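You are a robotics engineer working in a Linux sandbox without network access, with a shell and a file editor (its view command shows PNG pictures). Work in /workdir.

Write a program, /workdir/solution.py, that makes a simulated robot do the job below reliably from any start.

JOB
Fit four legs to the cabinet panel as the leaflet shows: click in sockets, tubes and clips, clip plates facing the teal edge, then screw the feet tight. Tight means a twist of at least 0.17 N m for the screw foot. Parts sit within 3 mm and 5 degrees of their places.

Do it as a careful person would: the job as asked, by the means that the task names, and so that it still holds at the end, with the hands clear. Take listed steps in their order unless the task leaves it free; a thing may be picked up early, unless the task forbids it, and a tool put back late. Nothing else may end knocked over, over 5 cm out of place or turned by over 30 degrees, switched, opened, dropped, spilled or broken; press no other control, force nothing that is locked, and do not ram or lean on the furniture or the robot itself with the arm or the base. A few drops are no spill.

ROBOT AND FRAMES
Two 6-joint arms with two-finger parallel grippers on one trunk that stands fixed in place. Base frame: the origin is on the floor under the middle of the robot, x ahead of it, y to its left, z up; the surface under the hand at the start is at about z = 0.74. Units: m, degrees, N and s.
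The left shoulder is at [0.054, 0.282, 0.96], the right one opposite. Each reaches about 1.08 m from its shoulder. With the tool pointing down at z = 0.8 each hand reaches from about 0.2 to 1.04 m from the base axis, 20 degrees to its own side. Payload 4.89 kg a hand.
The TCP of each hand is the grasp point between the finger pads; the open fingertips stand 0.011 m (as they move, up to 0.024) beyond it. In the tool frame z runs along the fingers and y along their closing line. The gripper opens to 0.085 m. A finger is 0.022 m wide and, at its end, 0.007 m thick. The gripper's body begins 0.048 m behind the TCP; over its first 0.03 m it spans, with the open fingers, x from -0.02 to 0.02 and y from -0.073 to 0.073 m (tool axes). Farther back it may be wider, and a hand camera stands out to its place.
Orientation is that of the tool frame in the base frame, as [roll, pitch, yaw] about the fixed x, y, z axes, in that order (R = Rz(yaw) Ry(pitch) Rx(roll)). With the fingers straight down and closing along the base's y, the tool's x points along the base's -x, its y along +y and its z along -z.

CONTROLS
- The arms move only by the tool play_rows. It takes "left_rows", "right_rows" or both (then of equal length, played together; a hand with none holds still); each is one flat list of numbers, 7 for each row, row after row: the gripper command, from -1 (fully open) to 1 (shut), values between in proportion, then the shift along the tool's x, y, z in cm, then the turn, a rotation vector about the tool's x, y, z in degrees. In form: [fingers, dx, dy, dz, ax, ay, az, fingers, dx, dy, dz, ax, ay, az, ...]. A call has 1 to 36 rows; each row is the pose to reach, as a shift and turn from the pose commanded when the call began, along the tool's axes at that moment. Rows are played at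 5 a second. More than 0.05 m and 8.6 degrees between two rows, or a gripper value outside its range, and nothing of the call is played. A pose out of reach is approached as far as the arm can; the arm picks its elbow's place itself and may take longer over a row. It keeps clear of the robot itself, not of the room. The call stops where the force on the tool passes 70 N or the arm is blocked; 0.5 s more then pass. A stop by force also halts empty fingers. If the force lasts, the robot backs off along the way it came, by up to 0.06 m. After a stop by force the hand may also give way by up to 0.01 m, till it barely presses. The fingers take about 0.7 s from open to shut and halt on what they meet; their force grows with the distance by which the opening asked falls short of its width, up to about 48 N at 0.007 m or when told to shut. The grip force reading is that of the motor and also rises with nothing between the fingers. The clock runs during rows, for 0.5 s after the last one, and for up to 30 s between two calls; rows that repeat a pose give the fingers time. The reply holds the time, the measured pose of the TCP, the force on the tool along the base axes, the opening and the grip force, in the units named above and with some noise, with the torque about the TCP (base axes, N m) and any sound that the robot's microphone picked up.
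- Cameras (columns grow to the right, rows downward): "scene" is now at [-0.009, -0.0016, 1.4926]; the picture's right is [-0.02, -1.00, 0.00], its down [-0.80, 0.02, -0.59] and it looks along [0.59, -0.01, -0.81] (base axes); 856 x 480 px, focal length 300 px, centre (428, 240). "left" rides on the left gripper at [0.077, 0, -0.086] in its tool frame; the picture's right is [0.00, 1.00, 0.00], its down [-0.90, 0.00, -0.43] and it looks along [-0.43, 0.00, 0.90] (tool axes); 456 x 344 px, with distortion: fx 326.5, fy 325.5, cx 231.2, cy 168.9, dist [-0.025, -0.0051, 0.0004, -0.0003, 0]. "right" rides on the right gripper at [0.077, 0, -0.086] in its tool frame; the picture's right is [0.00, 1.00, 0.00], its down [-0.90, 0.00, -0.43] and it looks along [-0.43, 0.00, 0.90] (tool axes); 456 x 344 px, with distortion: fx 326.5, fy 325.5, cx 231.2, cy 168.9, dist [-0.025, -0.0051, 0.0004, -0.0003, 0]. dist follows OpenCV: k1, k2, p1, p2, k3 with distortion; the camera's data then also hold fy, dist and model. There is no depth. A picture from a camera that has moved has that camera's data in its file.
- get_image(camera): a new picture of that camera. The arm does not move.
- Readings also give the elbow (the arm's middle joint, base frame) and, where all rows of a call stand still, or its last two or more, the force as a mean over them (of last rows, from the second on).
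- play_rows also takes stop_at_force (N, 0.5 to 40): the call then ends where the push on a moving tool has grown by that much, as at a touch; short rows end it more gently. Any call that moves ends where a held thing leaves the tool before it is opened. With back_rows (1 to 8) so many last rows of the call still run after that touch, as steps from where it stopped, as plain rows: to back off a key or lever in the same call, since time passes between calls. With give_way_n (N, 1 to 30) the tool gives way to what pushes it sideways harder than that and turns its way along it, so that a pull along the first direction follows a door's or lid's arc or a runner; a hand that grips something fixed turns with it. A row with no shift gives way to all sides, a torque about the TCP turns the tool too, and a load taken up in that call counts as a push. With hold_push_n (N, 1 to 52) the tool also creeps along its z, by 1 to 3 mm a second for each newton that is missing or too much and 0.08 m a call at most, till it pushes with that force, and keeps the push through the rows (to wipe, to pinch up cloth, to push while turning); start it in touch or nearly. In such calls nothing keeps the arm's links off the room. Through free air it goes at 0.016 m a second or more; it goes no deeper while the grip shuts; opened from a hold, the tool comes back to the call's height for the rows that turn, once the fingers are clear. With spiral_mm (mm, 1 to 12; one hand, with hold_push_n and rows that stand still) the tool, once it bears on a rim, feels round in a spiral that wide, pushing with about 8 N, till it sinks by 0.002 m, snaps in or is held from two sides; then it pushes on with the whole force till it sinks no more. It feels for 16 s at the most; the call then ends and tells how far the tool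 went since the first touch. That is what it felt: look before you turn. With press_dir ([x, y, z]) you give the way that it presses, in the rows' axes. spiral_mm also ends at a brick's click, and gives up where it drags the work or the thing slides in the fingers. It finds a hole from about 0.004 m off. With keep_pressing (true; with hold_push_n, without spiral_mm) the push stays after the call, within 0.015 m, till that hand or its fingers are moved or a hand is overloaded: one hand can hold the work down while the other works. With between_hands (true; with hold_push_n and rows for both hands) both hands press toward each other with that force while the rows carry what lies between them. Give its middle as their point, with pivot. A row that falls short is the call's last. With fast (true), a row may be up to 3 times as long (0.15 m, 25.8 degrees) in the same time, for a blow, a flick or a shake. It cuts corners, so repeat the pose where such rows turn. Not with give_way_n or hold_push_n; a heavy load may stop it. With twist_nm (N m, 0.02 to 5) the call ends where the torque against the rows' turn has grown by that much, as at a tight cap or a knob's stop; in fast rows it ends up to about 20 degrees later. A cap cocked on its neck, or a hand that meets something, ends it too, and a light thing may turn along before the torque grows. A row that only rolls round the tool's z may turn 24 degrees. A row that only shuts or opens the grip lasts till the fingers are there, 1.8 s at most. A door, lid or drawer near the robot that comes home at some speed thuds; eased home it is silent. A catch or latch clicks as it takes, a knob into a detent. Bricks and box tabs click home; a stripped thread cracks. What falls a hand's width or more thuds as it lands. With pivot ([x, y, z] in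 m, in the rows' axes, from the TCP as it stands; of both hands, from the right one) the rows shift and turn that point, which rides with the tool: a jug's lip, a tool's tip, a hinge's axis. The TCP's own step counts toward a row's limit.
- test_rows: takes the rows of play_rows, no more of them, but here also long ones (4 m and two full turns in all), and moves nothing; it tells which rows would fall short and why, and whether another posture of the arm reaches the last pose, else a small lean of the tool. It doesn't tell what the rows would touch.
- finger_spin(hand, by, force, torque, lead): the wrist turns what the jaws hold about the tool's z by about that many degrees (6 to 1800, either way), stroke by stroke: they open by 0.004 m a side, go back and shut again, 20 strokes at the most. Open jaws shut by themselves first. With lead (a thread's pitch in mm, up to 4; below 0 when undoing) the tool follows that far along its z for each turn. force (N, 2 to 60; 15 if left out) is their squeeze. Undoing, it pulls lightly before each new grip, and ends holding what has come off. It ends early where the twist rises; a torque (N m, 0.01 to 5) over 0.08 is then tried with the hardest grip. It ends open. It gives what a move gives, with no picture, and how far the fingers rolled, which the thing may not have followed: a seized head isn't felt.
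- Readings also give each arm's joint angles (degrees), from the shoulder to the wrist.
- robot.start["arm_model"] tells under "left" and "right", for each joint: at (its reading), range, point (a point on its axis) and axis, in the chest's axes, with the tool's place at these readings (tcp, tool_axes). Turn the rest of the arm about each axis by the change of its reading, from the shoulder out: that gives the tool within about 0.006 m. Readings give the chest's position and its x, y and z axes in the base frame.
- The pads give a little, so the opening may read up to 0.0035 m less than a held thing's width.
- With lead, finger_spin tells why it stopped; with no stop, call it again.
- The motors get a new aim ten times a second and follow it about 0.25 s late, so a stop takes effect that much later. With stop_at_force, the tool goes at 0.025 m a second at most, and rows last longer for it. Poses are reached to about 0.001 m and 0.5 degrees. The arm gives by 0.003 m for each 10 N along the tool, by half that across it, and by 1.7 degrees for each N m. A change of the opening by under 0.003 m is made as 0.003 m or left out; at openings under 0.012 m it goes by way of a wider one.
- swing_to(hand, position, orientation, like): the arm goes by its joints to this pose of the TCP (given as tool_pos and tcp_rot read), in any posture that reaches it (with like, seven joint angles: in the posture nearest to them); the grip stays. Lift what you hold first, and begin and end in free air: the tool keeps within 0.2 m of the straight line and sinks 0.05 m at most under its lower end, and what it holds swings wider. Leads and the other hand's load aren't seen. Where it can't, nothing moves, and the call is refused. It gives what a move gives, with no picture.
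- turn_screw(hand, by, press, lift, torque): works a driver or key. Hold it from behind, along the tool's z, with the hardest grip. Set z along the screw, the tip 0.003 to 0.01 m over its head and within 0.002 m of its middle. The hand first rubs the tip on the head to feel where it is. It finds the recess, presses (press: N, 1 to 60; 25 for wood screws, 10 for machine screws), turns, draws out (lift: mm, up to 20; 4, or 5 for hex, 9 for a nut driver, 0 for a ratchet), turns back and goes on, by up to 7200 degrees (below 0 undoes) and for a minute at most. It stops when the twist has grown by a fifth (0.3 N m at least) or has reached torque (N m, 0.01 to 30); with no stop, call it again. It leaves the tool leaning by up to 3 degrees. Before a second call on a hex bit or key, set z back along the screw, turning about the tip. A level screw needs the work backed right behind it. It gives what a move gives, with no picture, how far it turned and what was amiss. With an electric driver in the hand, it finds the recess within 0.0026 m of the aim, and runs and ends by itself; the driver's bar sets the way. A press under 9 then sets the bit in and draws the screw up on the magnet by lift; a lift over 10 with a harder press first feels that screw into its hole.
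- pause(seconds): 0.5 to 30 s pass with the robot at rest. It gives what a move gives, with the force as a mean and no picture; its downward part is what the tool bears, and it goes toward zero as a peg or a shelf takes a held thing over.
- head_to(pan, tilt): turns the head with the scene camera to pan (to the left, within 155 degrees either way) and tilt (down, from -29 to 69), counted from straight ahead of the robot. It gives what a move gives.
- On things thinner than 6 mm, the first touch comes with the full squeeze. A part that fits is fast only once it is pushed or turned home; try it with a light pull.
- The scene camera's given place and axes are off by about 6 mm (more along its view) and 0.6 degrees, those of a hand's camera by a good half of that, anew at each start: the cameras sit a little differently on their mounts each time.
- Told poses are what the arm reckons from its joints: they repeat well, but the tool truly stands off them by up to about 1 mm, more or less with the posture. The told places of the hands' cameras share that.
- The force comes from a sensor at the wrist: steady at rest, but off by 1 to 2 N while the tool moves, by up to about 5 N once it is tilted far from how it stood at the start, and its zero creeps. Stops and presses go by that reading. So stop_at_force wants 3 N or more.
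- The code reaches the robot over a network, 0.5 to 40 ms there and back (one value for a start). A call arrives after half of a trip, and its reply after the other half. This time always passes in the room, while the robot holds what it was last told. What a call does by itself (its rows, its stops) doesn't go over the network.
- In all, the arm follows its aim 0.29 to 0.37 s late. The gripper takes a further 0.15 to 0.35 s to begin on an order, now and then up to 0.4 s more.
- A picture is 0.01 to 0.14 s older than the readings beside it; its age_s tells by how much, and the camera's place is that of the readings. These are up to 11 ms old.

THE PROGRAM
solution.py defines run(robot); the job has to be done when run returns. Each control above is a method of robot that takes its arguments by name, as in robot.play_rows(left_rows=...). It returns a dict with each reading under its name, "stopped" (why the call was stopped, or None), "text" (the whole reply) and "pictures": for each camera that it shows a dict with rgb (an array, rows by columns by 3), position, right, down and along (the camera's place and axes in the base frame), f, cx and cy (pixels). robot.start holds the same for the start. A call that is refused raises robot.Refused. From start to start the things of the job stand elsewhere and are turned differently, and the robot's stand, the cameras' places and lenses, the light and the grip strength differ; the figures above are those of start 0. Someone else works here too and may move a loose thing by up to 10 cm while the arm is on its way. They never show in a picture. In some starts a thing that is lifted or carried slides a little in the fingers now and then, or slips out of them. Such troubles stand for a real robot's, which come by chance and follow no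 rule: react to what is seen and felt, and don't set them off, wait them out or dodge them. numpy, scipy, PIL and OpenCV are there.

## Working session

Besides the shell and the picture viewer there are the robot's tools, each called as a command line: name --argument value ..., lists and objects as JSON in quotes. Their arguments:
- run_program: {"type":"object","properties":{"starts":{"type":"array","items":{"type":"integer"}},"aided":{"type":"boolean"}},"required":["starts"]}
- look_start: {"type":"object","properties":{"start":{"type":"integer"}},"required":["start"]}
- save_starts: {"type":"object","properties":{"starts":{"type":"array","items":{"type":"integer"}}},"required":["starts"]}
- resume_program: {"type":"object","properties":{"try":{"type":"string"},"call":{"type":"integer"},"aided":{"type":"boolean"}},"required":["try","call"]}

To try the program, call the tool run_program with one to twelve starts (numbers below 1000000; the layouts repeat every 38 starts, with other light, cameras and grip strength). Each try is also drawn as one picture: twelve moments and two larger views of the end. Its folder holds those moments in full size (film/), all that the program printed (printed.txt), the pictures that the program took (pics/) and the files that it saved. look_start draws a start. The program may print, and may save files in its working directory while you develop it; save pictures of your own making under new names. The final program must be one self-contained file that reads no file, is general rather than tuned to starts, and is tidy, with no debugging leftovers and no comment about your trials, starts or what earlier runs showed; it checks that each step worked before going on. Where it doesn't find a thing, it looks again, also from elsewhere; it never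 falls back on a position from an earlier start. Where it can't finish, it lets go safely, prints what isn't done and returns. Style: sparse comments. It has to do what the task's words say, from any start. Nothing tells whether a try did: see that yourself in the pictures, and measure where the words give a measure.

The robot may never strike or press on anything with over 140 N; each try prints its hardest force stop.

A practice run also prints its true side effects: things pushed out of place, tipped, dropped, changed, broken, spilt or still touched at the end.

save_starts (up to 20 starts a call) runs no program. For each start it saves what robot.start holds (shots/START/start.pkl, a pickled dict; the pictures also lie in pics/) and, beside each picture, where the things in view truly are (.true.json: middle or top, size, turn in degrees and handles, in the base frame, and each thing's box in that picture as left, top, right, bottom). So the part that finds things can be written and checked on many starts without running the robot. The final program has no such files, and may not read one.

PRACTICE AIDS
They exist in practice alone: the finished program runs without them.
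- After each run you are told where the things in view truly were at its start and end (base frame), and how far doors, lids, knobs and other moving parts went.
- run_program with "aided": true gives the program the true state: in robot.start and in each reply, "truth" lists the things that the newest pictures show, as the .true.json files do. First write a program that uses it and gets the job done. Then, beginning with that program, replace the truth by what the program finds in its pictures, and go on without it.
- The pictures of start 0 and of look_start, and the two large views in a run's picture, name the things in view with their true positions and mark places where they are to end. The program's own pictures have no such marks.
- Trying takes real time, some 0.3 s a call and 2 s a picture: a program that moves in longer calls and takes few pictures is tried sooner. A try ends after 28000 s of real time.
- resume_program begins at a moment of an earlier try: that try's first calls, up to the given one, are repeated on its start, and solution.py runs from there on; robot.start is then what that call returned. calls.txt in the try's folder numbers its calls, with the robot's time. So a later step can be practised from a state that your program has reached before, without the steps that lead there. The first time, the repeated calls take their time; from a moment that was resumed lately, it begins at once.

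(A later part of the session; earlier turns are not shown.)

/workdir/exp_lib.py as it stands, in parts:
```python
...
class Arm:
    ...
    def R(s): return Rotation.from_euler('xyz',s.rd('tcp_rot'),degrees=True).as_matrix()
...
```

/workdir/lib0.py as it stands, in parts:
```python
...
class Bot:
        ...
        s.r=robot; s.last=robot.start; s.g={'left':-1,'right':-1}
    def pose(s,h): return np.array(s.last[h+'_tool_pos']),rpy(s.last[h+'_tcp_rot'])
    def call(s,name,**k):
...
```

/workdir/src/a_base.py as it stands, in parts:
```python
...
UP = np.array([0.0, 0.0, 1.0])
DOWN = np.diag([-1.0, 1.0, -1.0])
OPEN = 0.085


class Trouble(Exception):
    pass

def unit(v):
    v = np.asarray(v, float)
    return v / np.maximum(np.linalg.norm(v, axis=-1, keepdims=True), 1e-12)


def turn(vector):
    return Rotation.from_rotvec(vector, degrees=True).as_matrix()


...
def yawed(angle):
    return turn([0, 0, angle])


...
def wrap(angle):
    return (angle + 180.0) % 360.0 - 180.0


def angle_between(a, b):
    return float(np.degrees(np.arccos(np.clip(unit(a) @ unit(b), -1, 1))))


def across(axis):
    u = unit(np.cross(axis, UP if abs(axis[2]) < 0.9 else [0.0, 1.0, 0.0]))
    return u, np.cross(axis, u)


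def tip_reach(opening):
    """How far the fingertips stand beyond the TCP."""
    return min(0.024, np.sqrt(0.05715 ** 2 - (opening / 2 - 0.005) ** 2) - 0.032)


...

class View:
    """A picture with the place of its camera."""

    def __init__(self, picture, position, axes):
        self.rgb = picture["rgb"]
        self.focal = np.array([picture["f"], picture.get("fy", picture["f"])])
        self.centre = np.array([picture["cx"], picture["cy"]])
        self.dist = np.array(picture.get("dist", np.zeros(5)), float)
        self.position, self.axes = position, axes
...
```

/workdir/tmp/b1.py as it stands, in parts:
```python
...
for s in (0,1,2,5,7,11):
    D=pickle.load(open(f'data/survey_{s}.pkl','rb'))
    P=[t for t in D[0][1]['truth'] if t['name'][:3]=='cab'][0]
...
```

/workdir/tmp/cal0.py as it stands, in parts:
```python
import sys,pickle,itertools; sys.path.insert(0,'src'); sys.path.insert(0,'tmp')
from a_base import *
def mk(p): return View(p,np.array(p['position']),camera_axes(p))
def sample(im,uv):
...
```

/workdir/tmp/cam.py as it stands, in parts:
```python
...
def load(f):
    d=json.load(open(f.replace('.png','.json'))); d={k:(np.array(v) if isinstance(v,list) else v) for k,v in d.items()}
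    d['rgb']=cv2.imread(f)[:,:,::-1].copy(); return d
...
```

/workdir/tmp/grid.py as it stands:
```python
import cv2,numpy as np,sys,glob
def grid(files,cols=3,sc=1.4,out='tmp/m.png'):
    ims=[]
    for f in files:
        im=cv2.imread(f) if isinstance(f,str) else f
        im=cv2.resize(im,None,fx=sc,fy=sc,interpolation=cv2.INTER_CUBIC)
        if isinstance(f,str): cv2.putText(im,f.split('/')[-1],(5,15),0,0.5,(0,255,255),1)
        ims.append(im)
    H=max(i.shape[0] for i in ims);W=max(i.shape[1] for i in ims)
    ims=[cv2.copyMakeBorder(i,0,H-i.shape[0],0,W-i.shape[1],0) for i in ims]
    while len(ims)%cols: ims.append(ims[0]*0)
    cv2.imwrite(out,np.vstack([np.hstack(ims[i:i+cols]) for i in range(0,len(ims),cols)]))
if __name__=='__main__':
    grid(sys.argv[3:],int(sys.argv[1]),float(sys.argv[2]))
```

```bash
cd /workdir; python3 - <<'E'
s=open('src/a_base.py').read()
i=s.index('class View:')
head=s[:i].replace('OPEN = 0.085\n','OPEN = 0.085\nTABLE = 0.74\nPANEL_TOP = TABLE + 0.018\nHOLES = np.array([[-0.105, -0.0725, 0], [0.105, -0.0725, 0], [0.105, 0.0725, 0], [-0.105, 0.0725, 0]])\n')
open('src/a_base.py','w').write(head.rstrip()+'\n')
open('src/a_old.py','w').write(s)
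E
sed -i 's/from a_base import/from a_old import/' exp_lib.py tmp/cal0.py
cat > src/b_shapes.py <<'E'
from a_base import *  # DEV


def box_distance(points, half):
    d = np.abs(points) - half
    return np.linalg.norm(np.maximum(d, 0), axis=-1) + np.minimum(d.max(-1), 0)


def corners(low, high):
    return np.array([[x, y, z] for x in (low[0], high[0]) for y in (low[1], high[1]) for z in (low[2], high[2])])


def circle(radius, height, count):
    a = np.arange(count) * 2 * np.pi / count
    return np.stack([radius * np.cos(a), radius * np.sin(a), np.full(count, float(height))], 1)


class Shape:
    """A part turned about its z (up when fitted), about its middle; given in mm from its lower end."""

    def __init__(self, name, tone, outline, rings, walls, lumps, blocks=()):
        self.name, self.tone = name, tone
        outline = np.array(outline, float)
        self.half, self.radius = outline[:, 1].max() / 2000, outline[:, 0].max() / 1000
        place = lambda rows: np.array(rows, float).reshape(len(rows), -1, 2) / 1000 - [0, self.half]
        self.walls = place(walls)
        self.blocks = [(np.array(low) / 1000, np.array(high) / 1000) for low, high in blocks]
        solid = np.zeros((400, 800), np.uint8)
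        for sign in (1, -1):
            cv2.fillPoly(solid, [np.round(outline * [4 * sign, 4] + [400, 40]).astype(np.int32)], 1)
        field = ndimage.distance_transform_edt(1 - solid) - ndimage.distance_transform_edt(solid)
        self.field = (field[:, 400:] / 4000).astype(np.float32)
        points, tangents = [], []
        for r, z in place(rings)[:, 0]:
            points.append(circle(r, z, int(r * 2000)))
            tangents.append(unit(np.cross(UP, points[-1])))
        self.lumps = [np.vstack([circle(r, z, 20) for r, z in lump]) for lump in place(lumps)]
        for low, high in self.blocks:
            self.lumps.append(corners(low, high))
            for a, b in itertools.combinations(self.lumps[-1], 2):
                if np.count_nonzero(a != b) == 1:
                    n = int(np.linalg.norm(b - a) / 0.003) + 1
                    points.append(a + (np.arange(n)[:, None] + 0.5) / n * (b - a))
                    tangents.append(np.tile(unit(b - a), (n, 1)))
        self.points, self.tangents = np.vstack(points), np.vstack(tangents)
        self.hull = np.vstack(self.lumps)
        self.size = np.linalg.norm(self.hull, axis=1).max()

    def distance(self, points):
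        col = np.hypot(points[..., 0], points[..., 1]) * 4000
        row = (points[..., 2] + self.half) * 4000 + 40
        c, r = np.minimum(col, 399), np.clip(row, 0, 399)
        d = self.field[(r + 0.5).astype(int), (c + 0.5).astype(int)] + np.hypot(col - c, row - r) / 4000
        for low, high in self.blocks:
            d = np.minimum(d, box_distance(points - (low + high) / 2, (high - low) / 2))
        return d

    def edges(self, eye):
        """Edge points seen from eye, their sideways directions, and whether they lie on the outline."""
        points, tangents = [self.points], [self.tangents]
        far, bearing = max(np.hypot(eye[0], eye[1]), 1e-6), np.arctan2(eye[1], eye[0])
        for (r0, z0), (r1, z1) in self.walls:
            cos = (r0 + (r1 - r0) * (eye[2] - z0) / (z1 - z0)) / far
            n = int((z1 - z0) / 0.002) + 1
            for a in bearing + np.arccos(cos) * np.array([1, -1]) if abs(cos) < 0.97 else ():
                low, high = (np.array([r * np.cos(a), r * np.sin(a), z]) for r, z in ((r0, z0), (r1, z1)))
                points.append(low + (np.arange(n)[:, None] + 0.5) / n * (high - low))
                tangents.append(np.tile(unit(high - low), (n, 1)))
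        points, tangents = np.vstack(points), np.vstack(tangents)
        ray = unit(eye - points)
        side = np.cross(ray, tangents)
        steps = np.geomspace(0.0012, 2 * self.size, 22)[:, None, None]
        seen = (self.distance(points + steps * ray).min(0) > -0.0005) & (np.linalg.norm(side, axis=1) > 0.3)
        points, ray, side = points[seen], ray[seen], unit(side[seen])
        steps = np.r_[-steps[::2], np.zeros((1, 1, 1)), steps[::2]]
        free = [self.distance(points + s * 0.0012 * side + steps * ray).min(0) > 0 for s in (1, -1)]
        return points, np.where(free[1][:, None], -side, side), free[0] != free[1]


SOCKET = Shape("socket", "dark",
               outline=[(0, 0), (5.5, 0), (6.7, 1.5), (6.7, 12), (28, 12), (28, 15.5), (20.8, 15.5), (19.8, 38),
                        (16, 38), (16, 19), (0, 19)],
               rings=[(6.3, 0.4), (28, 12), (28, 15.5), (19.8, 38), (16, 38)],
               walls=[[(6.7, 1.5), (6.7, 12)], [(28, 12), (28, 15.5)], [(20.1, 30), (19.8, 38)]],
               lumps=[[(6.7, 0), (6.7, 12)], [(28, 12), (28, 15.5)], [(23, 15.5), (19.8, 38)]])
TUBE = Shape("tube", "blue",
             outline=[(0, 0), (14, 0), (15, 1.5), (15, 31), (18, 31), (18, 34), (15, 34), (15, 76), (12, 76),
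                      (12, 62), (0, 62)],
             rings=[(14.6, 0.3), (18, 31), (18, 34), (15, 76), (12, 76)],
             walls=[[(15, 2), (15, 30)], [(18, 31), (18, 34)], [(15, 35), (15, 76)]],
             lumps=[[(15, 0), (15, 76)], [(18, 31), (18, 34)]])
FOOT = Shape("foot", "dark",
             outline=[(0, 0), (8, 0), (9, 1.5), (9, 23), (15, 23), (15, 28), (21, 28), (25.3, 31.5), (25.3, 41),
                      (24, 42), (0, 42)],
             rings=[(8.5, 0.3), (15, 23), (21, 28), (25.3, 31.5), (25.1, 41.5), (19.5, 42)],
             walls=[[(9, 1.5), (9, 23)], [(15, 23), (15, 26.5)], [(25.3, 31.5), (25.3, 41)]],
             lumps=[[(9, 0), (9, 23)], [(15, 23), (15, 28)], [(21, 28), (25.3, 31.5)], [(25.3, 31.5), (25.3, 42)]])
CLIP = Shape("clip", "yellow",
             outline=[(15.7, 0), (19.5, 0), (19.5, 18), (15.7, 18)],
             rings=[(19.5, 0), (19.5, 18), (15.7, 0), (15.7, 18)],
             walls=[[(19.5, 0), (19.5, 18)]],
             lumps=[[(19.5, 0), (19.5, 18)]],
             blocks=[((18, -6, -7), (27.5, 6, 7)), ((27.5, -17.5, -9), (30.5, 17.5, 9))])


class Part:
    """A shape at a pose."""

    def __init__(self, shape, p, R, score=0.0):
        self.shape, self.p, self.R, self.score = shape, np.array(p, float), R, score

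    @property
    def axis(self):
        return self.R[:, 2]

    def placed(self, points):
        return self.p + points @ self.R.T

    def distance(self, points):
        return self.shape.distance((points - self.p) @ self.R)

    def carried(self, p, R):
        return Part(self.shape, p + R @ self.p, R @ self.R, self.score)

    def seen_from(self, p, R):
        return self.carried(-R.T @ p, R.T)


def frame_of(axis):
    return np.stack([*across(unit(axis)), unit(axis)], 1)


def hand_lumps(opening):
    """Convex pieces of the fingers and their links, in the tool's frame."""
    h, t = opening / 2, tip_reach(opening)
    link = [(h + 0.001, t - 0.040), (h + 0.014, t - 0.040), (h + 0.032, t - 0.048), (0.069, -0.076), (0.069, -0.09),
            (0.007, -0.08)]
    lumps = [corners((-0.011, h, t - 0.038), (0.011, h + 0.0075, t)),
             corners((-0.008, h + 0.007, t - 0.042), (0.008, h + 0.0135, t - 0.006)),
             np.array([[x, y, z] for x in (-0.0195, 0.0195) for y, z in link])]
    return lumps + [lump * [1, -1, 1] for lump in lumps]
E
cat > src/c_vision.py <<'E'
from b_shapes import *  # DEV


def sample(image, pixels):
    pixels = np.asarray(pixels, np.float32)
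    rows = pixels.reshape(-1, pixels.shape[-2], 2)
    return cv2.remap(image, rows, None, cv2.INTER_LINEAR, borderMode=cv2.BORDER_REPLICATE).reshape(pixels.shape[:-1])


def fill_hull(image, pixels, value):
    hull = cv2.convexHull(np.round(np.clip(pixels, -3000, 3000) * 16).astype(np.int32))
    cv2.fillConvexPoly(image, hull, value, shift=4)


def camera_pose(picture):
    axes = np.array([picture["right"], picture["down"], picture["along"]], float).T
    return np.array(picture["position"], float), Rotation.from_matrix(axes).as_matrix()


class View:
    """A picture, the pose of its camera, and how much each pixel looks like each material."""

    def __init__(self, picture, neutral=0.0):
        rgb = picture["rgb"].astype(np.float32)
        self.focal = np.array([picture["f"], picture.get("fy", picture["f"])])
        self.centre = np.array([picture["cx"], picture["cy"]])
        self.dist = np.array(picture.get("dist", np.zeros(5)), float)
        self.told = self.position, self.axes = camera_pose(picture)
        self.size = np.array(rgb.shape[1::-1])
        self.gray = cv2.GaussianBlur(rgb.mean(2), (0, 0), 0.7)
        log = np.log(cv2.GaussianBlur(rgb, (0, 0), 1.0) + 4)
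        self.blue = log[..., 2] - (log[..., 0] + log[..., 1]) / 2
        self.green = log[..., 1] - log[..., 0]
        self.neutral, self.tones = neutral, {}
        self.clear = np.ones(self.gray.shape, np.uint8)

    def correct(self, fix):
        self.position, self.axes = self.told[0] + self.told[1] @ fix[:3], self.told[1] @ turn(fix[3:6])

    def cover(self, lumps, margin=2):
        mask = np.zeros_like(self.clear)
        for lump in lumps:
            fill_hull(mask, self.project(lump), 1)
        self.clear &= 1 - cv2.dilate(mask, np.ones((2 * margin + 1,) * 2, np.uint8))

    def project(self, points):
        c = (np.asarray(points) - self.position) @ self.axes
        n = np.clip(c[..., :2] / np.maximum(c[..., 2:], 1e-3), -3, 3)
        k1, k2, p1, p2, k3 = self.dist
        x, y = n[..., 0], n[..., 1]
        r = np.minimum(x * x + y * y, 1.5)
        gain = 1 + r * (k1 + r * (k2 + r * k3))
        bent = np.stack([x * gain + 2 * p1 * x * y + p2 * (r + 2 * x * x),
                         y * gain + 2 * p2 * x * y + p1 * (r + 2 * y * y)], -1)
        return bent * self.focal + self.centre

    def on_level(self, pixels, z):
        n = ((np.asarray(pixels, float) - self.centre) / self.focal).reshape(-1, 1, 2)
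        n = cv2.undistortPoints(n, np.eye(3), self.dist).reshape(-1, 2)
        rays = np.c_[n, np.ones(len(n))] @ self.axes.T
        return self.position + rays * (z - self.position[2]) / np.minimum(rays[:, 2:], -1e-3)

    def shows(self, pixels, margin=2):
        inside = ((pixels >= margin) & (pixels <= self.size - 1 - margin)).all(-1)
        at = np.clip(pixels + 0.5, 0, self.size - 1).astype(int)
        return inside & (self.clear[at[..., 1], at[..., 0]] > 0)

    def tone(self, name):
        """From -1 to 1: how much each pixel looks dark, blue, yellow or like wood."""
        if name not in self.tones:
            blue = self.blue - self.neutral
            wood = (blue < -0.2) & (self.gray > 55) & (self.clear > 0)
            level = np.median(self.gray[wood]) if wood.mean() > 0.03 else 0.6 * np.percentile(self.gray, 80)
            gray = self.gray / level
            if name == "wood":
                tone = np.tanh((-0.17 - blue) / 0.06)
            elif name == "yellow":
                tone = np.minimum(np.tanh((-0.62 - blue) / 0.12), np.tanh((self.green - 0.36 * blue - 0.03) / 0.06))
            elif name == "dark":
                tone = np.tanh((0.72 + np.clip(blue + 0.12, -0.3, 0) * 1.3 - gray) / 0.1)
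            else:
                tone = np.tanh((blue - 0.026) / 0.02)
                tone = np.where(blue > -0.1, np.maximum(tone, np.clip((0.8 - gray) * 6, -1, 0.1)), tone)
                tone = np.minimum(tone, np.clip((gray - 0.55) * 6, -0.3, 1))
            self.tones[name] = tone.astype(np.float32)
        return self.tones[name]


def find_holes(view):
    """Middles of the round holes in bright surfaces, taken at the panel's level."""
    size = int(view.focal[0] * 0.028 / (view.position[2] - PANEL_TOP)) | 1
    ground = cv2.morphologyEx(view.gray, cv2.MORPH_CLOSE, np.ones((size, size), np.uint8))
    mask = (view.gray < 0.72 * ground) & (ground > 0.6 * np.percentile(ground, 97))
    _, _, stats, middles = cv2.connectedComponentsWithStats(mask.astype(np.uint8))
    spokes, radii, found = circle(1, 0, 24), np.arange(0.004, 0.012, 0.0001), []
    design = np.c_[spokes[:, :2], np.ones(24)]
    for area, middle in zip(stats[1:, 4], middles[1:]):
        at = view.on_level([middle], PANEL_TOP)[0]
        rim = view.project(at + 0.008 * spokes)
        if not view.shows(rim, 4).all() or not 0.5 < area / (cv2.contourArea(rim.astype(np.float32)) + 1e-6) < 1.7:
            continue
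        for _ in range(2):
            profile = sample(view.gray, view.project(at + spokes[:, None] * radii[:, None]))
            r = radii[ndimage.gaussian_filter1d(profile, 6, axis=1, order=1).argmax(1)]
            fit = np.linalg.lstsq(design, r, rcond=None)[0]
            at = at + [fit[0], fit[1], 0]
        if np.std(r - design @ fit) < 0.0002 + 0.4 * np.linalg.norm(view.position - at) / view.focal[0]:
            found.append(at)
    return np.array(found).reshape(-1, 3)


def fit_flat(model, seen):
    """The shift and yaw that lay the model's points on the seen ones."""
    a, b = (model - model.mean(0))[:, :2] @ [1, 1j], (seen - seen.mean(0))[:, :2] @ [1, 1j]
    yaw = np.degrees(np.angle(np.vdot(a, b)))
    return seen.mean(0) - yawed(yaw) @ model.mean(0), yaw


def find_panel(view):
    """Middle and yaw (but for a half turn) of the panel's pattern of holes, or None."""
    holes, best = find_holes(view), (0.008, None)
    for a, b in itertools.permutations(holes, 2):
        if abs(np.linalg.norm(a - b) - np.linalg.norm(HOLES[0] - HOLES[2])) < 0.015:
            p, yaw = fit_flat(HOLES[[0, 2]], np.array([a, b]))
            gaps = np.linalg.norm((p + HOLES @ yawed(yaw).T)[:, None] - holes, axis=2)
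            if gaps.min(1).max() < best[0]:
                best = gaps.min(1).max(), fit_flat(HOLES, holes[gaps.argmin(1)])
    return best[1]


def calibrate(views, p, yaw):
    """A hand camera's offset from its told pose, and the panel's pose, from the holes in several views."""
    sights = []
    for view in views:
        for hole in find_holes(view):
            gaps = np.linalg.norm(p + HOLES @ yawed(yaw).T - hole, axis=1)
            if gaps.min() < 0.035:
                sights.append((view, gaps.argmin(), view.project(hole)))

    def misses(x):
        holes = [x[6], x[7], PANEL_TOP] + HOLES @ yawed(x[8]).T
        for view in views:
            view.correct(x)
        return np.concatenate([view.project(holes[k]) - at for view, k, at in sights] + [x[:3] * 20, x[3:6] * 0.2])

    if len(sights) < 8:
        return None
    fit = least_squares(misses, [0] * 6 + [p[0], p[1], yaw], loss="soft_l1", f_scale=0.3,
                        x_scale=[0.001] * 3 + [0.1] * 3 + [0.001, 0.001, 0.1])
    if np.median(np.abs(misses(fit.x))) > 0.5:
        return None
    return fit.x[:6], np.array([*fit.x[6:8], PANEL_TOP]), fit.x[8]


def panel_tint(view, p, yaw):
    at = view.project(p + grid(np.linspace(-0.08, 0.08, 9), np.linspace(-0.06, 0.06, 9), [0]) @ yawed(yaw).T)
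    return float(np.median(sample(view.blue, at)[view.shows(at)])) + 0.028


def tealness(views, p, yaw):
    """How much greener than the panel the long edge on the side of the panel's -y is."""
    total = 0.0
    for view in views:
        strip = grid(np.linspace(-0.13, 0.13, 27), np.linspace(-0.13, -0.118, 13), [0]).reshape(27, 13, 3)
        at = view.project(p + strip @ yawed(yaw).T)
        green, seen = sample(view.green, at), view.shows(at).all(1)
        total += np.clip(green.max(1) - green[:, -1] - 0.04, 0, 0.2)[seen].sum()
    return total


def grid(xs, ys, zs):
    return np.stack(np.meshgrid(xs, ys, zs, indexing="ij"), -1).reshape(-1, 3)


def mean_tone(views, name, points, maps=None):
    total, count = 0.0, 0.0
    for k, view in enumerate(views):
        at = view.project(points)
        seen = view.shows(at)
        total, count = total + seen * sample(maps[k] if maps else view.tone(name), at), count + seen
    return total / np.maximum(count, 1), count


def match_furniture(views, points, woody, xs, ys, yaws):
    """The place and yaw at which the points look most like wood where they should, and least elsewhere."""
    def best(places, yaws):
        scores = [mean_tone(views, "wood", places[:, None] + points @ yawed(yaw).T)[0] @ woody for yaw in yaws]
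        j, i = np.unravel_index(np.argmax(scores), (len(yaws), len(places)))
        return places[i], yaws[j], scores[j][i] / len(points)

    p, yaw, score = best(grid(xs, ys, [TABLE]), yaws)
    for step in (0.008, 0.003, 0.001):
        near = np.arange(-2, 3)
        p, yaw, score = best(p + grid(near * step, near * step, [0]), yaw + near * step * 300)
    return p, yaw, score


def outline_points(low, high, z, count):
    xs, ys = np.linspace(low[0], high[0], count), np.linspace(low[1], high[1], count)
    return np.vstack([grid(xs, ys[[0, -1]], [z]), grid(xs[[0, -1]], ys[1:-1], [z])])


BOARD = [((-0.145, -0.13, 0), (0.145, 0.13, 0.012)), ((-0.095, -0.1, 0), (-0.045, 0.1, 0.026)),
         ((0.075, -0.1, 0), (0.125, 0.1, 0.036))]


def find_board(views, xs, ys, yaws):
    points, woody = [], []
    for (low, high), sign in zip(BOARD, (-1, 1, 1)):
        for inset in (0.004, 0.012, -0.004, -0.012):
            points.append(outline_points(np.add(low, inset), np.subtract(high, inset), high[2], 5))
            woody += [sign * np.sign(inset)] * len(points[-1])
    return match_furniture(views, np.vstack(points), np.array(woody), xs, ys, yaws)


def find_leaflet(views, xs, ys):
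    face = lambda sides, zs: grid([0], sides, zs) @ np.array([[1, 0, 0], [0, 1, 0], [0.364, 0, 1]]) - [0.096, 0, 0]
    paper = np.vstack([face(np.linspace(-0.2, 0.2, 15), [0.008, 0.025]), face([-0.2, 0.2], np.arange(0.04, 0.13, 0.02))])
    wood = np.vstack([grid([-0.104, -0.12], np.linspace(-0.2, 0.2, 15), [0]), face([-0.225, 0.225], np.arange(0, 0.13, 0.02))])
    woody = np.r_[-np.ones(len(paper)), np.ones(len(wood))]
    return match_furniture(views, np.vstack([paper, wood]), woody, xs, ys, np.arange(-24, 25, 4))
E
sed -i '1i import itertools\n' src/a_base.py
cat > tmp/t1.py <<'E'
import sys,pickle,time,json; sys.path.insert(0,'src'); sys.path.insert(0,'tmp')
from c_vision import *
for s in range(38):
    S=pickle.load(open(f'shots/{s}/start.pkl','rb')); T=json.load(open(f'shots/{s}/pics/000_scene.true.json'))['things']
    t0=time.time()
    v=View(S['pictures']['scene']); r=find_panel(v)
    P=[t for t in T if t['name'][:3]=='cab'][0]
    if r is None: print(s,'NO PANEL',len(find_holes(v))); continue
    p,yaw=r; v.neutral=panel_tint(v,p,yaw)
    o=f"{s} pan {((p-P['centre'])[:2]*1e3).round()} {(yaw-P['yaw']+90)%180-90:.0f}"
    for sg in (1,-1):
        b=find_board([v],np.arange(0.3,0.7,0.015),p[1]+sg*np.arange(0.24,0.45,0.015),np.arange(-15,16,5))
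        B=[t for t in T if t['name'][:3]=='par' and (t['centre'][1]-p[1])*sg>0]
        o+=f" | {b[2]:.2f} "+(f"{((b[0]-B[0]['centre'])[:2]*1e3).round()} {b[1]-B[0]['yaw']-90:.0f}" if B else '')
    l=find_leaflet([v],p[0]+np.arange(0.2,0.5,0.015),p[1]+np.arange(-0.2,0.2,0.02))
    B=[t for t in T if t['name'][:3]=='lea']
    o+=f" | leaf {l[2]:.2f} {(l[0]-p)[:2].round(2)} {l[1]:.0f} "+(f"{((l[0]-B[0]['centre'])[:2]*1e3).round()} {l[1]-B[0]['yaw']-90:.0f}" if B else '')
    print(o,'%.1fs'%(time.time()-t0))
E
python3 tmp/t1.py
```

```text
0 pan [-6.  3.] -1 | 0.59 [-9. -4.] -0 | 0.56  | leaf 0.95 [0.28 0.06] -1  0.2s
1 pan [ 2. 21.] -0 | 0.68  | 0.60 [-6. 24.] 1 | leaf 0.95 [ 0.3  -0.02] 5  0.2s
2 pan [2. 5.] 0 | 0.63  | 0.65 [3. 2.] 0 | leaf 0.95 [ 0.32 -0.01] 6  0.2s
3 pan [-1.  0.] -0 | 0.51 [-6. -6.] -2 | 0.60  | leaf 0.96 [0.27 0.  ] -0  0.2s
4 pan [ 1. -4.] 0 | 0.62 [-1. -5.] -1 | 0.66  | leaf 0.92 [ 0.31 -0.05] -2  0.2s
5 pan [1. 1.] 0 | 0.58  | 0.70 [-1. -1.] -0 | leaf 0.95 [ 0.31 -0.04] -1  0.2s
6 pan [-2.  3.] 0 | 0.59 [-8. -1.] -1 | 0.60  | leaf 0.87 [ 0.29 -0.02] 1  0.2s
7 pan [ 4. -2.] -0 | 0.70 [-1. -5.] 0 | 0.60  | leaf 0.95 [0.35 0.05] -0  0.2s
8 pan [1. 8.] 1 | 0.67 [-11.   9.] 1 | 0.58  | leaf 0.95 [0.29 0.07] 1  0.2s
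9 pan [6. 1.] -0 | 0.58  | 0.66 [-5.  2.] 0 | leaf 0.95 [0.28 0.02] -5  0.2s
10 pan [11. -3.] -0 | 0.60 [ 5. -3.] 0 | 0.67  | leaf 0.95 [0.36 0.02] 16  0.2s
11 pan [22.  0.] 1 | 0.63  | 0.63 [14. -3.] 1 | leaf 0.96 [ 0.3  -0.06] 4  0.2s
12 pan [7. 0.] -0 | 0.56  | 0.61  | leaf 0.93 [0.34 0.1 ] -12 [12. -5.] 0 0.2s
13 pan [9. 7.] 0 | 0.64 [-1.  9.] 1 | 0.65  | leaf 0.95 [ 0.33 -0.01] 5  0.2s
14 pan [5. 6.] -1 | 0.61 [0. 2.] -1 | 0.58  | leaf 0.93 [0.3  0.04] -0  0.2s
15 pan [1. 3.] -0 | 0.65 [-5.  2.] -0 | 0.64  | leaf 0.94 [0.33 0.01] -7  0.2s
16 pan [2. 5.] -1 | 0.62  | 0.55  | leaf 0.92 [ 0.27 -0.05] -2 [-1.  7.] -0 0.2s
17 pan [-10.   4.] 1 | 0.64  | 0.66 [-8.  6.] 1 | leaf 0.95 [0.33 0.09] -6  0.2s
18 pan [12.  0.] 0 | 0.61 [2. 6.] 1 | 0.55  | leaf 0.89 [ 0.28 -0.01] -6  0.2s
19 pan [-6. -6.] 0 | 0.64 [ -7. -14.] -0 | 0.55  | leaf 0.94 [ 0.39 -0.08] -9  0.2s
20 pan [21. -2.] -1 | 0.57  | 0.67 [12. -1.] -0 | leaf 0.95 [ 0.32 -0.06] -2  0.2s
21 pan [14. -2.] -0 | 0.58  | 0.63 [ 4. -3.] 0 | leaf 0.96 [0.33 0.06] 6  0.2s
22 pan [8. 6.] 1 | 0.64  | 0.64 [3. 9.] 0 | leaf 0.94 [0.3 0. ] 15  0.2s
23 pan [-4.  3.] 1 | 0.58  | 0.60 [-2.  4.] -1 | leaf 0.95 [ 0.39 -0.  ] -2  0.2s
24 pan [-1.  4.] 1 | 0.62 [-11.   1.] 1 | 0.67  | leaf 0.96 [0.28 0.1 ] -4  0.2s
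25 pan [6. 4.] 0 | 0.66  | 0.61  | leaf 0.94 [ 0.3  -0.09] 7 [6. 0.] 1 0.2s
26 pan [-5. 10.] -0 | 0.62 [-8.  6.] 0 | 0.57  | leaf 0.95 [0.33 0.11] -2  0.2s
27 pan [24.  5.] -0 | 0.63  | 0.56 [12.  5.] -1 | leaf 0.92 [ 0.35 -0.04] -3  0.2s
28 pan [-4. -1.] -0 | 0.65  | 0.59  | leaf 0.94 [0.3  0.05] 5 [-5. -3.] 0 0.2s
29 pan [10. -8.] 1 | 0.61  | 0.59 [  0. -11.] -0 | leaf 0.95 [0.32 0.02] -3  0.2s
30 pan [ 9. -0.] 1 | 0.61 [ 0. -4.] 0 | 0.61  | leaf 0.94 [0.33 0.01] 8  0.2s
31 pan [ 3. -5.] 0 | 0.64  | 0.64 [-7. -5.] -0 | leaf 0.81 [0.28 0.09] -10  0.2s
32 pan [  8. -14.] 0 | 0.67  | 0.67  | leaf 0.94 [0.34 0.08] -2 [ 11. -15.] 2 0.2s
33 pan [14.  7.] 0 | 0.67  | 0.61 [ 4. 11.] 1 | leaf 0.95 [ 0.3  -0.01] -0  0.2s
34 pan [-9. 10.] 0 | 0.57 [-11.  -1.] -1 | 0.58  | leaf 0.92 [0.33 0.04] 7  0.2s
35 pan [-2.  6.] 0 | 0.60  | 0.58 [-8. 12.] 1 | leaf 0.93 [ 0.34 -0.02] 7  0.2s
36 pan [ 3. -7.] -1 | 0.59  | 0.66 [-9. -6.] -0 | leaf 0.89 [ 0.35 -0.08] -5  0.2s
37 pan [16.  5.] 0 | 0.64  | 0.65 [7. 4.] -0 | leaf 0.94 [0.31 0.01] -4  0.2s
```

```bash
cd /workdir; python3 - <<'E'
s=open('src/b_shapes.py').read()
s=s.replace('''        for low, high in self.blocks:
            self.lumps.append(corners(low, high))''','''        if outline[:, 0].min() > 0:
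            rims = np.stack([circle(r, z, 12) for r, z in place(outline)[:, 0]], 1)
            self.lumps = [np.vstack([rims[k - 1], rims[k]]) for k in range(12)]
        for low, high in self.blocks:
            self.lumps.append(corners(low, high))''')
s=s.replace('''        place = lambda rows: np.array(rows, float).reshape(len(rows), -1, 2) / 1000 - [0, self.half]
''','''        place = lambda rows: [np.reshape(row, (-1, 2)) / 1000 - [0, self.half] for row in rows]
''').replace('in place(rings)[:, 0]:','in place([rings])[0]:').replace('place(outline)[:, 0]','place([outline])[0]')
s=s.replace('''             lumps=[[(19.5, 0), (19.5, 18)]],
''','''             lumps=[],
''')
s=s.replace('''        self.size =''','''        self.cuts = np.cumsum([len(lump) for lump in self.lumps])[:-1]
        self.size =''')
open('src/b_shapes.py','w').write(s)
E
cat > src/d_parts.py <<'E'
from c_vision import *  # DEV


def silhouette(shape, pixels, size):
    mask = np.zeros(size[::-1], np.uint8)
    for lump in np.split(pixels, shape.cuts):
        fill_hull(mask, lump, 1)
    return mask


def attitudes(shape):
    if shape is CLIP:
        return [yawed(a) @ turn([0, tilt, 0]) @ yawed(spin) for a in range(0, 360, 20)
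                for tilt, spin in ((0, 0), (90, 0), (90, 70), (90, 180))]
    tilts = {SOCKET: (28, 60, 85, 110, 145), TUBE: (50, 74, 90), FOOT: (30, 59, 90, 120, 152)}[shape]
    return [np.eye(3), turn([0, 180, 0])] + [yawed(a) @ turn([0, tilt, 0]) for tilt in tilts for a in range(0, 360, 20)]


def propose(shape, views, spot, span, keep=3):
    """Poses near a spot at which the shape's silhouettes cover the most of its tone."""
    cell = 0.0016
    shifts = grid(np.arange(-span, span + 1e-6, 0.002), np.arange(-span, span + 1e-6, 0.002), np.arange(-0.018, 0.03, 0.003))
    inner = int(1.25 * shape.size / cell)
    outer = inner + int((span + 0.025) / cell)
    patches = []
    for view in views:
        middle, scale = view.project(spot), view.focal[0] * cell / ((spot - view.position) @ view.axes[:, 2])
        if scale > 0 and view.shows(middle):
            warp = np.c_[np.eye(2) * scale, middle - outer * scale]
            patch = cv2.warpAffine(view.tone(shape.tone) * view.clear, warp, (2 * outer + 1,) * 2,
                                   flags=cv2.INTER_LINEAR | cv2.WARP_INVERSE_MAP)
            at = np.clip((view.project(spot + shifts) - middle) / scale + outer - inner + 0.5, 0, 2 * (outer - inner))
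            patches.append((view, middle, scale, patch, at.astype(int)))
    found = []
    for R in attitudes(shape) if patches else ():
        total = 0.0
        for view, middle, scale, patch, at in patches:
            pixels = (view.project(spot + shape.hull @ R.T) - middle) / scale + inner
            mask = silhouette(shape, pixels, (2 * inner + 1,) * 2).astype(np.float32)
            total = total + cv2.matchTemplate(patch, mask, cv2.TM_CCORR)[at[:, 1], at[:, 0]]
        sunk = spot[2] + shifts[:, 2] + (shape.hull @ R[2]).min() < TABLE - 0.003
        k = np.where(sunk, -np.inf, total).argmax()
        found.append(Part(shape, spot + shifts[k], R, total[k]))
    chosen = []
    for part in sorted(found, key=lambda part: -part.score):
        if len(chosen) < keep and all(twist_between(part, other) > 35 for other in chosen):
            chosen.append(part)
    return chosen + [flipped(part) for part in chosen if shape is TUBE and not any(
        twist_between(flipped(part), other) < 20 for other in chosen)]


def flipped(part):
    return Part(part.shape, part.p, part.R @ turn([180, 0, 0]), part.score)


def twist_between(a, b):
    tilt = angle_between(a.axis, b.axis)
    return max(min(tilt, 180 - tilt), angle_between(a.R[:, 0], b.R[:, 0])) if a.shape is CLIP else tilt


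def edge_profiles(part, view, offsets):
    """The part's visible edge points, their normals in the picture, and the edge strength along these."""
    points, side, outline = part.shape.edges((view.position - part.p) @ part.R)
    points, side = part.placed(points), side @ part.R.T
    at = view.project(points)
    seen = view.shows(at, 3)
    points, at, outline = points[seen], at[seen], outline[seen]
    normal = unit(view.project(points + 0.0005 * side[seen]) - at)
    if not len(points):
        return points, normal, np.zeros((0, len(offsets))), outline
    line = at[:, None] + offsets[:, None] * normal[:, None]
    along = normal[:, None, ::-1] * [1, -1]

    def step(image):
        ahead, behind = (sum(sample(image, line + s * normal[:, None] + t * along) for t in (-1, 1)) / 2 for s in (1, -1))
        return ahead - behind, (ahead + behind) / 2

    rise, level = step(view.gray)
    rise = rise / (level.mean(1, keepdims=True) + 30)
    tint = step(view.blue)[0] * np.clip(level / 80, 0, 1) ** 2
    if part.shape.tone == "dark":
        border = np.maximum(rise, -0.3 * rise)
    elif part.shape.tone == "blue":
        border = 0.6 * np.abs(rise) + np.clip(-2 * tint, 0, 0.3)
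    else:
        border = 0.4 * np.abs(rise) + np.maximum(0.5 * tint, 0)
    return points, normal, np.where(outline[:, None], border, np.abs(rise)), outline


def refine(part, views, reaches=(0.004, 0.003, 0.002, 0.0012), hold=None):
    """Moves the part's edges onto the pictures' edges; hold(part) gives further equations on the step."""
    for reach in reaches:
        rows, misses, weights = [], [], []
        for view in views:
            depth = np.linalg.norm(part.p - view.position) / view.focal[0]
            width = max(1.5, reach / depth)
            offsets = np.arange(-int(3 * width), int(3 * width) + 1) * 0.5
            points, normal, strength, _ = edge_profiles(part, view, offsets)
            if len(points) < 5:
                continue
            peak = (strength[:, 1:-1] >= strength[:, :-2]) & (strength[:, 1:-1] > strength[:, 2:])
            k = (np.sqrt(np.abs(strength[:, 1:-1])) * peak * np.exp(-0.5 * (offsets[1:-1] / width) ** 2)).argmax(1) + 1
            a, b, c = (strength[np.arange(len(k)), k + j] for j in (-1, 0, 1))
            shift = offsets[k] + 0.5 * np.clip(0.5 * (a - c) / np.minimum(a - 2 * b + c, -1e-6), -0.5, 0.5)
            at = view.project(points)
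            slope = np.stack([((view.project(points + 1e-4 * e) - at) * normal).sum(1) / 1e-4 for e in np.eye(3)], 1)
            rows.append(np.c_[slope, np.cross(points - part.p, slope)] * depth)
            misses.append(shift * depth)
            weights.append(np.clip(b / 0.12, 0, 1) ** 2 * peak.any(1) / (0.0003 + 0.5 * depth) ** 2 / 8)
        if not rows:
            break
        J, miss, weight = np.vstack(rows), np.concatenate(misses), np.concatenate(weights)
        A, target = hold(part) if hold else (np.zeros((0, 6)), np.zeros(0))
        stiff, step = np.diag([1 / 0.01 ** 2] * 3 + [1 / 0.3 ** 2] * 3) + A.T @ A, np.zeros(6)
        for scale in (1.0, 0.5, 0.35, 0.3):
            w = weight / (1 + ((miss - J @ step) / (scale * reach)) ** 2) ** 2
            step = np.linalg.solve((J.T * w) @ J + stiff, (J.T * w) @ miss + A.T @ target)
        part = Part(part.shape, part.p + step[:3], turn(np.degrees(step[3:])) @ part.R)
    return part


def support(part, views):
    """Shares of the outline and of the inner edges that the pictures bear out, and the mean tone inside."""
    found, outlines, tones = [], [], []
    offsets = np.arange(-6, 7) * 0.5
    for view in views:
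        _, _, strength, outline = edge_profiles(part, view, offsets)
        near, wide = strength[:, 4:9].max(1, initial=0), strength.max(1, initial=0)
        found.append(np.clip(near / np.where(outline, 0.12, 0.08), 0, 1) * (near / np.maximum(wide, 1e-6)) ** 2)
        outlines.append(outline)
        if len(outline):
            mask = silhouette(part.shape, view.project(part.placed(part.shape.hull)), view.size) & view.clear
            tones.append(view.tone(part.shape.tone)[mask > 0])
    found, outline = np.concatenate(found), np.concatenate(outlines)
    if outline.sum() < 15:
        return 0.0, 0.0, -1.0
    return found[outline].mean(), found[~outline].sum() / max(10, (~outline).sum()), np.concatenate(tones).mean()


def rate(part, views, ground=None):
    outline, inner, tone = support(part, views)
    part.score = 0.55 * outline + 0.3 * inner + 0.15 * tone
    if ground:
        part.score -= min(0.2, 25 * max(0.0, abs(ground(part.placed(part.shape.hull)).min()) - 0.002))
    return part


def identify(shapes, views, spot, ground, span=0.014):
    """The likely parts at a spot, the best first."""
    parts = [rate(refine(part, views), views, ground) for shape in shapes for part in propose(shape, views, spot, span)]
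    return sorted(parts, key=lambda part: -part.score)


def spots_of(tone, views, xs, ys):
    """Places at the parts' height where the views agree on a tone, the strongest first."""
    maps = []
    for view in views:
        blur = 0.007 * view.focal[0] / (view.position[2] - TABLE)
        maps.append(cv2.GaussianBlur(np.maximum(view.tone(tone), 0) * view.clear, (0, 0), blur))
    levels = TABLE + np.array([0.018, 0.033, 0.05, 0.08] if tone == "blue" else [0.018, 0.033])
    points = grid(xs, ys, levels).reshape(len(xs), -1, 3)
    value, count = mean_tone(views, tone, points, maps)
    value = cv2.GaussianBlur((value * count / (count + 0.3)).reshape(len(xs), len(ys), -1).max(2), (0, 0), 1.2)
    peaks = np.argwhere((value == ndimage.maximum_filter(value, 7)) & (value > 0.17))
    return [np.array([xs[i], ys[j], TABLE + 0.028]) for i, j in sorted(peaks, key=lambda ij: -value[tuple(ij)])]
E
cat > tmp/t2.py <<'E'
import sys,pickle,time,json; sys.path.insert(0,'src'); sys.path.insert(0,'tmp')
from d_parts import *
from grid import grid as mgrid
cv2.setNumThreads(1)
def rpy(a): return Rotation.from_euler('xyz',a,degrees=True).as_matrix()
def draw(v,parts):
    im=v.im.copy(); im=cv2.resize(im,None,fx=2,fy=2,interpolation=cv2.INTER_CUBIC)
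    for part in parts:
        pts,_,o=part.shape.edges((v.position-part.p)@part.R)
        for (x,y),oo in zip(v.project(part.placed(pts)),o):
            cv2.circle(im,(int(2*x+1),int(2*y+1)),0,(0,255,0) if oo else (0,0,255),-1)
    return im
def load(s):
    D=pickle.load(open(f'data/survey_{s}.pkl','rb')); S=D[0][1]
    v=View(S['pictures']['scene']); p,yaw=find_panel(v); v.neutral=panel_tint(v,p,yaw)
    W={};boxes=[];teal=[0,0]
    for hand,sg in (('left',1),('right',-1)):
        C=[];V=[]
        for d in D[2:]:
            if d[1]!=hand: continue
            w=View(d[2]['pictures'][hand]); w.im=d[2]['pictures'][hand]['rgb'][:,:,::-1].copy(); w.tool=np.array(d[3][hand+'_tool_pos']),rpy(d[3][hand+'_tcp_rot'])
            (C if d[0]=='calib' else V).append(w)
        fix,p2,yaw2=calibrate(C,p,yaw)
        for w in C+V:
            w.correct(fix); w.cover([w.tool[0]+l@w.tool[1].T for l in hand_lumps(OPEN)])
        n=np.median([panel_tint(w,p2,yaw2) for w in C])
        for w in C+V: w.neutral=n
        teal=np.add(teal,[tealness(C,p2,yaw2),tealness(C,p2,yaw2+180)])
        b=find_board([v],np.arange(0.3,0.7,0.015),p[1]+sg*np.arange(0.24,0.45,0.015),np.arange(-15,16,5))
        b=find_board(V,b[0][0]+np.arange(-0.03,0.031,0.01),b[0][1]+np.arange(-0.03,0.031,0.01),[b[1]])
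        boxes+=[(b[0],b[1],lo,hi) for lo,hi in BOARD]; W[hand]=(V,b,C)
    if teal[1]>teal[0]: yaw2+=180
    boxes.append((p2,yaw2,(-0.15,-0.1245,-0.018),(0.15,0.1175,0)))
    def ground(X):
        d=X[...,2]-TABLE
        for c,y,lo,hi in boxes: d=np.minimum(d,box_distance((X-c)@yawed(y)-np.add(lo,hi)/2,np.subtract(hi,lo)/2))
        return d
    P=[t for t in S['truth'] if t['name'][:3]=='cab'][0]
    print('start',s,'teal',teal.round(1),'yaw err',wrap(yaw2-P['yaw']).round(1),'boards',[round(W[h][1][2],2) for h in W])
    return S,W,ground
if __name__=='__main__':
  for s in map(int,sys.argv[1:]):
    S,W,ground=load(s); ims=[]
    for hand in W:
        V,b,C=W[hand]; found=[]
        for tone,shapes in (('yellow',[CLIP]),('dark',[SOCKET,FOOT]),('blue',[TUBE])):
            for spot in spots_of(tone,V,b[0][0]+np.arange(-0.26,0.3,0.004),b[0][1]+np.arange(-0.3,0.3,0.004)):
                t0=time.time()
                if any(f.distance(spot)<0.006 for f in found): continue
                r=identify(shapes,V,spot,ground)
                if not r: continue
                a=r[0]; T=min(S['truth'],key=lambda t:np.linalg.norm(t['centre']-a.p))
                alt=[x for x in r if x.shape is not a.shape or twist_between(x,a)>15]
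                ok=T['name'].endswith(a.shape.name) and np.linalg.norm(T['centre']-a.p)<0.012
                print(' ' if ok else '!',a.shape.name,'%.2f'%a.score,np.round(support(a,V),2),'err',((a.p-T['centre'])*1e3).round(),'tilt %.0f/%d'%(angle_between(a.axis,UP),T['tilt']),'alt',[(x.shape.name,round(float(x.score),2),round(angle_between(x.axis,UP))) for x in alt[:1]],'%.1fs'%(time.time()-t0))
                if a.score>0.45: found.append(a)
        ims+=[draw(v,found) for v in V[1:3]]
    mgrid(ims,2,1)
E
python3 tmp/t2.py 11 2
```

```text
start 11 teal [0.  5.6] yaw err -0.3 boards [np.float64(0.77), np.float64(0.74)]
! clip 0.34 [ 0.55  0.55 -0.18] err [-4. -2. 13.] tilt 92/0 alt [('clip', 0.33, 92)] 0.4s
  socket 0.75 [0.75 0.65 0.9 ] err [-3.  1.  1.] tilt 110/110 alt [('socket', 0.6, 147)] 0.4s
  socket 0.60 [0.85 0.64 0.92] err [-0.  1. -2.] tilt 3/0 alt [('socket', 0.53, 144)] 0.4s
  foot 0.76 [0.8  0.63 0.94] err [-0.  3.  0.] tilt 56/58 alt [('foot', 0.61, 151)] 0.3s
! socket 0.50 [0.84 0.45 0.66] err [1. 0. 6.] tilt 173/0 alt [('foot', 0.48, 3)] 0.4s
! socket 0.01 [ 0.35  0.36 -0.6 ] err [ 90. -60.  11.] tilt 84/90 alt [('foot', 0.0, 89)] 0.5s
! foot 0.33 [ 0.38  0.64 -0.3 ] err [ 1. -5. 10.] tilt 116/84 alt [('socket', 0.28, 62)] 0.4s
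! socket 0.19 [ 0.3   0.34 -0.52] err [26.  8. 10.] tilt 108/90 alt [('foot', 0.18, 98)] 0.5s
! foot 0.03 [ 0.32  0.51 -0.7 ] err [-82. -53.  -3.] tilt 90/90 alt [('foot', -0.02, 90)] 0.4s
! socket 0.20 [ 0.42  0.45 -0.48] err [ -1. -17.  10.] tilt 112/0 alt [('foot', 0.16, 90)] 0.5s
! foot -0.17 [ 0.14  0.18 -0.92] err [91. 98. 49.] tilt 111/0 alt [('foot', -0.18, 95)] 0.4s
  tube 0.67 [0.62 0.72 0.78] err [-3. -1. -1.] tilt 90/90 alt [('tube', 0.51, 92)] 0.3s
  tube 0.73 [0.93 0.63 0.47] err [ 1. -1. -1.] tilt 79/84 alt [('tube', 0.73, 98)] 0.2s
! tube 0.21 [ 0.48  0.38 -0.11] err [8. 2. 4.] tilt 130/0 alt [('tube', 0.18, 53)] 0.3s
! tube 0.03 [ 0.34  0.37 -0.42] err [-14. -40.  39.] tilt 51/84 alt [('tube', 0.03, 128)] 0.2s
  clip 0.35 [ 0.51  0.54 -0.15] err [ 0. -4.  6.] tilt 87/0 alt [('clip', 0.33, 87)] 0.5s
  socket 0.57 [0.81 0.66 0.85] err [-2.  0. -0.] tilt 1/0 alt [('socket', 0.54, 144)] 0.4s
  foot 0.68 [0.71 0.56 0.8 ] err [ 1. -1. -2.] tilt 89/92 alt [('foot', 0.51, 113)] 0.4s
! foot 0.61 [0.79 0.53 0.67] err [ 9. -5.  4.] tilt 150/0 alt [('socket', 0.57, 141)] 0.4s
  foot 0.47 [0.77 0.59 0.47] err [ 5. -5. -4.] tilt 26/0 alt [('foot', 0.43, 22)] 0.5s
! socket 0.11 [ 0.44  0.37 -0.32] err [145. -40.  22.] tilt 87/92 alt [('foot', 0.08, 61)] 0.4s
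! socket 0.21 [ 0.5   0.56 -0.53] err [134.  57.   9.] tilt 88/92 alt [('foot', 0.14, 95)] 0.3s
! foot 0.31 [0.64 0.45 0.18] err [166. -24.  31.] tilt 91/92 alt [('foot', 0.31, 66)] 0.2s
! foot 0.29 [ 0.33  0.64 -0.46] err [ 4.  6. 12.] tilt 121/90 alt [('socket', -0.0, 84)] 0.4s
! foot 0.56 [1.   0.44 0.56] err [177.  81.  30.] tilt 146/92 alt [('socket', 0.27, 107)] 0.2s
! foot 0.19 [ 0.38  0.48 -0.53] err [10. -4. -3.] tilt 86/90 alt [('foot', 0.17, 89)] 0.5s
! foot 0.02 [ 0.35  0.41 -0.64] err [ 27. -77.  14.] tilt 59/92 alt [('foot', 0.01, 91)] 0.5s
! socket -0.10 [ 0.12  0.13 -0.86] err [-6. 74. 21.] tilt 112/92 alt [('socket', -0.15, 91)] 0.3s
  tube 0.63 [0.54 0.72 0.78] err [-1.  1.  0.] tilt 93/90 alt [('tube', 0.38, 129)] 0.3s
  tube 0.56 [0.81 0.54 0.52] err [-2.  0.  7.] tilt 88/90 alt [('tube', 0.52, 125)] 0.3s
start 2 teal [0.  5.5] yaw err -0.4 boards [np.float64(0.76), np.float64(0.8)]
  clip 0.40 [ 0.54  0.56 -0.06] err [2. 3. 6.] tilt 94/0 alt [('clip', 0.36, 93)] 0.5s
  socket 0.56 [0.81 0.6  0.89] err [-1. -1. -1.] tilt 4/0 alt [('foot', 0.51, 27)] 0.4s
  socket 0.65 [0.75 0.55 0.78] err [ 1. -2. -3.] tilt 3/0 alt [('foot', 0.6, 156)] 0.4s
  foot 0.49 [0.74 0.65 0.61] err [ 4.  4. -3.] tilt 23/0 alt [('foot', 0.43, 21)] 0.5s
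  foot 0.67 [0.83 0.61 0.6 ] err [-1. -3. -3.] tilt 9/0 alt [('socket', 0.5, 153)] 0.5s
! foot 0.13 [ 0.37  0.45 -0.08] err [-16. -35.  -2.] tilt 92/90 alt [('foot', 0.11, 55)] 0.4s
! foot -0.01 [ 0.26  0.43 -0.58] err [62. 18. -5.] tilt 92/0 alt [('foot', -0.05, 95)] 0.4s
! socket -0.18 [ 0.25  0.1  -1.  ] err [-128.   50.   47.] tilt 61/0 alt [('socket', -0.29, 85)] 0.3s
! socket 0.25 [ 0.51  0.51 -0.65] err [ 4. -3.  5.] tilt 106/0 alt [('foot', 0.19, 115)] 0.5s
! socket 0.19 [ 0.29  0.35 -0.47] err [48. 12. 22.] tilt 87/0 alt [('socket', 0.18, 88)] 0.4s
! foot -0.14 [ 0.04  0.1  -0.97] err [111.  74.  44.] tilt 112/0 alt [('foot', -0.16, 85)] 0.4s
  tube 0.72 [0.65 0.81 0.76] err [-0. -1. -1.] tilt 89/90 alt [('tube', 0.51, 90)] 0.3s
  tube 0.81 [0.9  0.76 0.57] err [-1. -1.  1.] tilt 91/90 alt [('tube', 0.56, 84)] 0.2s
  clip 0.76 [0.92 0.79 0.13] err [ 1. -6.  1.] tilt 1/0 alt [('clip', 0.31, 94)] 0.4s
  socket 0.84 [0.92 0.67 0.86] err [ 1. -1. -1.] tilt 109/110 alt [('socket', 0.64, 29)] 0.4s
  socket 0.58 [0.81 0.7  0.87] err [ 0. -0. -1.] tilt 1/0 alt [('socket', 0.52, 143)] 0.4s
  foot 0.82 [0.99 0.49 0.86] err [ 0. -1.  2.] tilt 179/180 alt [('socket', 0.52, 146)] 0.4s
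  foot 0.60 [0.76 0.67 0.32] err [ 4. -8. -3.] tilt 21/0 alt [('foot', 0.58, 19)] 0.4s
! socket 0.32 [ 0.39  0.4  -0.01] err [  4.  -5. -12.] tilt 83/0 alt [('socket', 0.32, 86)] 0.5s
! foot 0.12 [ 0.35  0.46 -0.35] err [ 122. -100.   18.] tilt 123/0 alt [('socket', 0.09, 109)] 0.2s
! foot 0.16 [ 0.31  0.55 -0.46] err [125.  65. -10.] tilt 62/110 alt [('foot', 0.08, 88)] 0.4s
! socket 0.20 [ 0.28  0.42 -0.55] err [82. 65. 16.] tilt 106/110 alt [('foot', 0.16, 64)] 0.5s
! socket 0.29 [ 0.41  0.33 -0.23] err [ 12. -20.   8.] tilt 115/90 alt [('socket', 0.29, 85)] 0.4s
! foot 0.04 [ 0.23  0.3  -0.73] err [77. 49. 36.] tilt 92/0 alt [('foot', -0.03, 87)] 0.5s
! foot 0.34 [0.41 0.49 0.11] err [-25.  -9.  17.] tilt 84/0 alt [('foot', 0.22, 116)] 0.5s
! socket -0.01 [ 0.26  0.36 -0.4 ] err [-28.  15.  34.] tilt 87/90 alt [('foot', -0.08, 62)] 0.2s
! socket 0.18 [ 0.3   0.41 -0.73] err [  4. -18.  18.] tilt 84/0 alt [('socket', 0.17, 82)] 0.5s
! foot -0.01 [ 0.29  0.48 -0.77] err [-57.  49.  12.] tilt 92/0 alt [('foot', -0.03, 91)] 0.4s
  tube 0.65 [0.91 0.75 0.53] err [ 1. -1.  8.] tilt 88/90 alt [('tube', 0.62, 87)] 0.2s
  tube 0.62 [0.68 0.72 0.23] err [ 1. -1.  0.] tilt 0/0 alt [('tube', 0.53, 180)] 0.3s
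```

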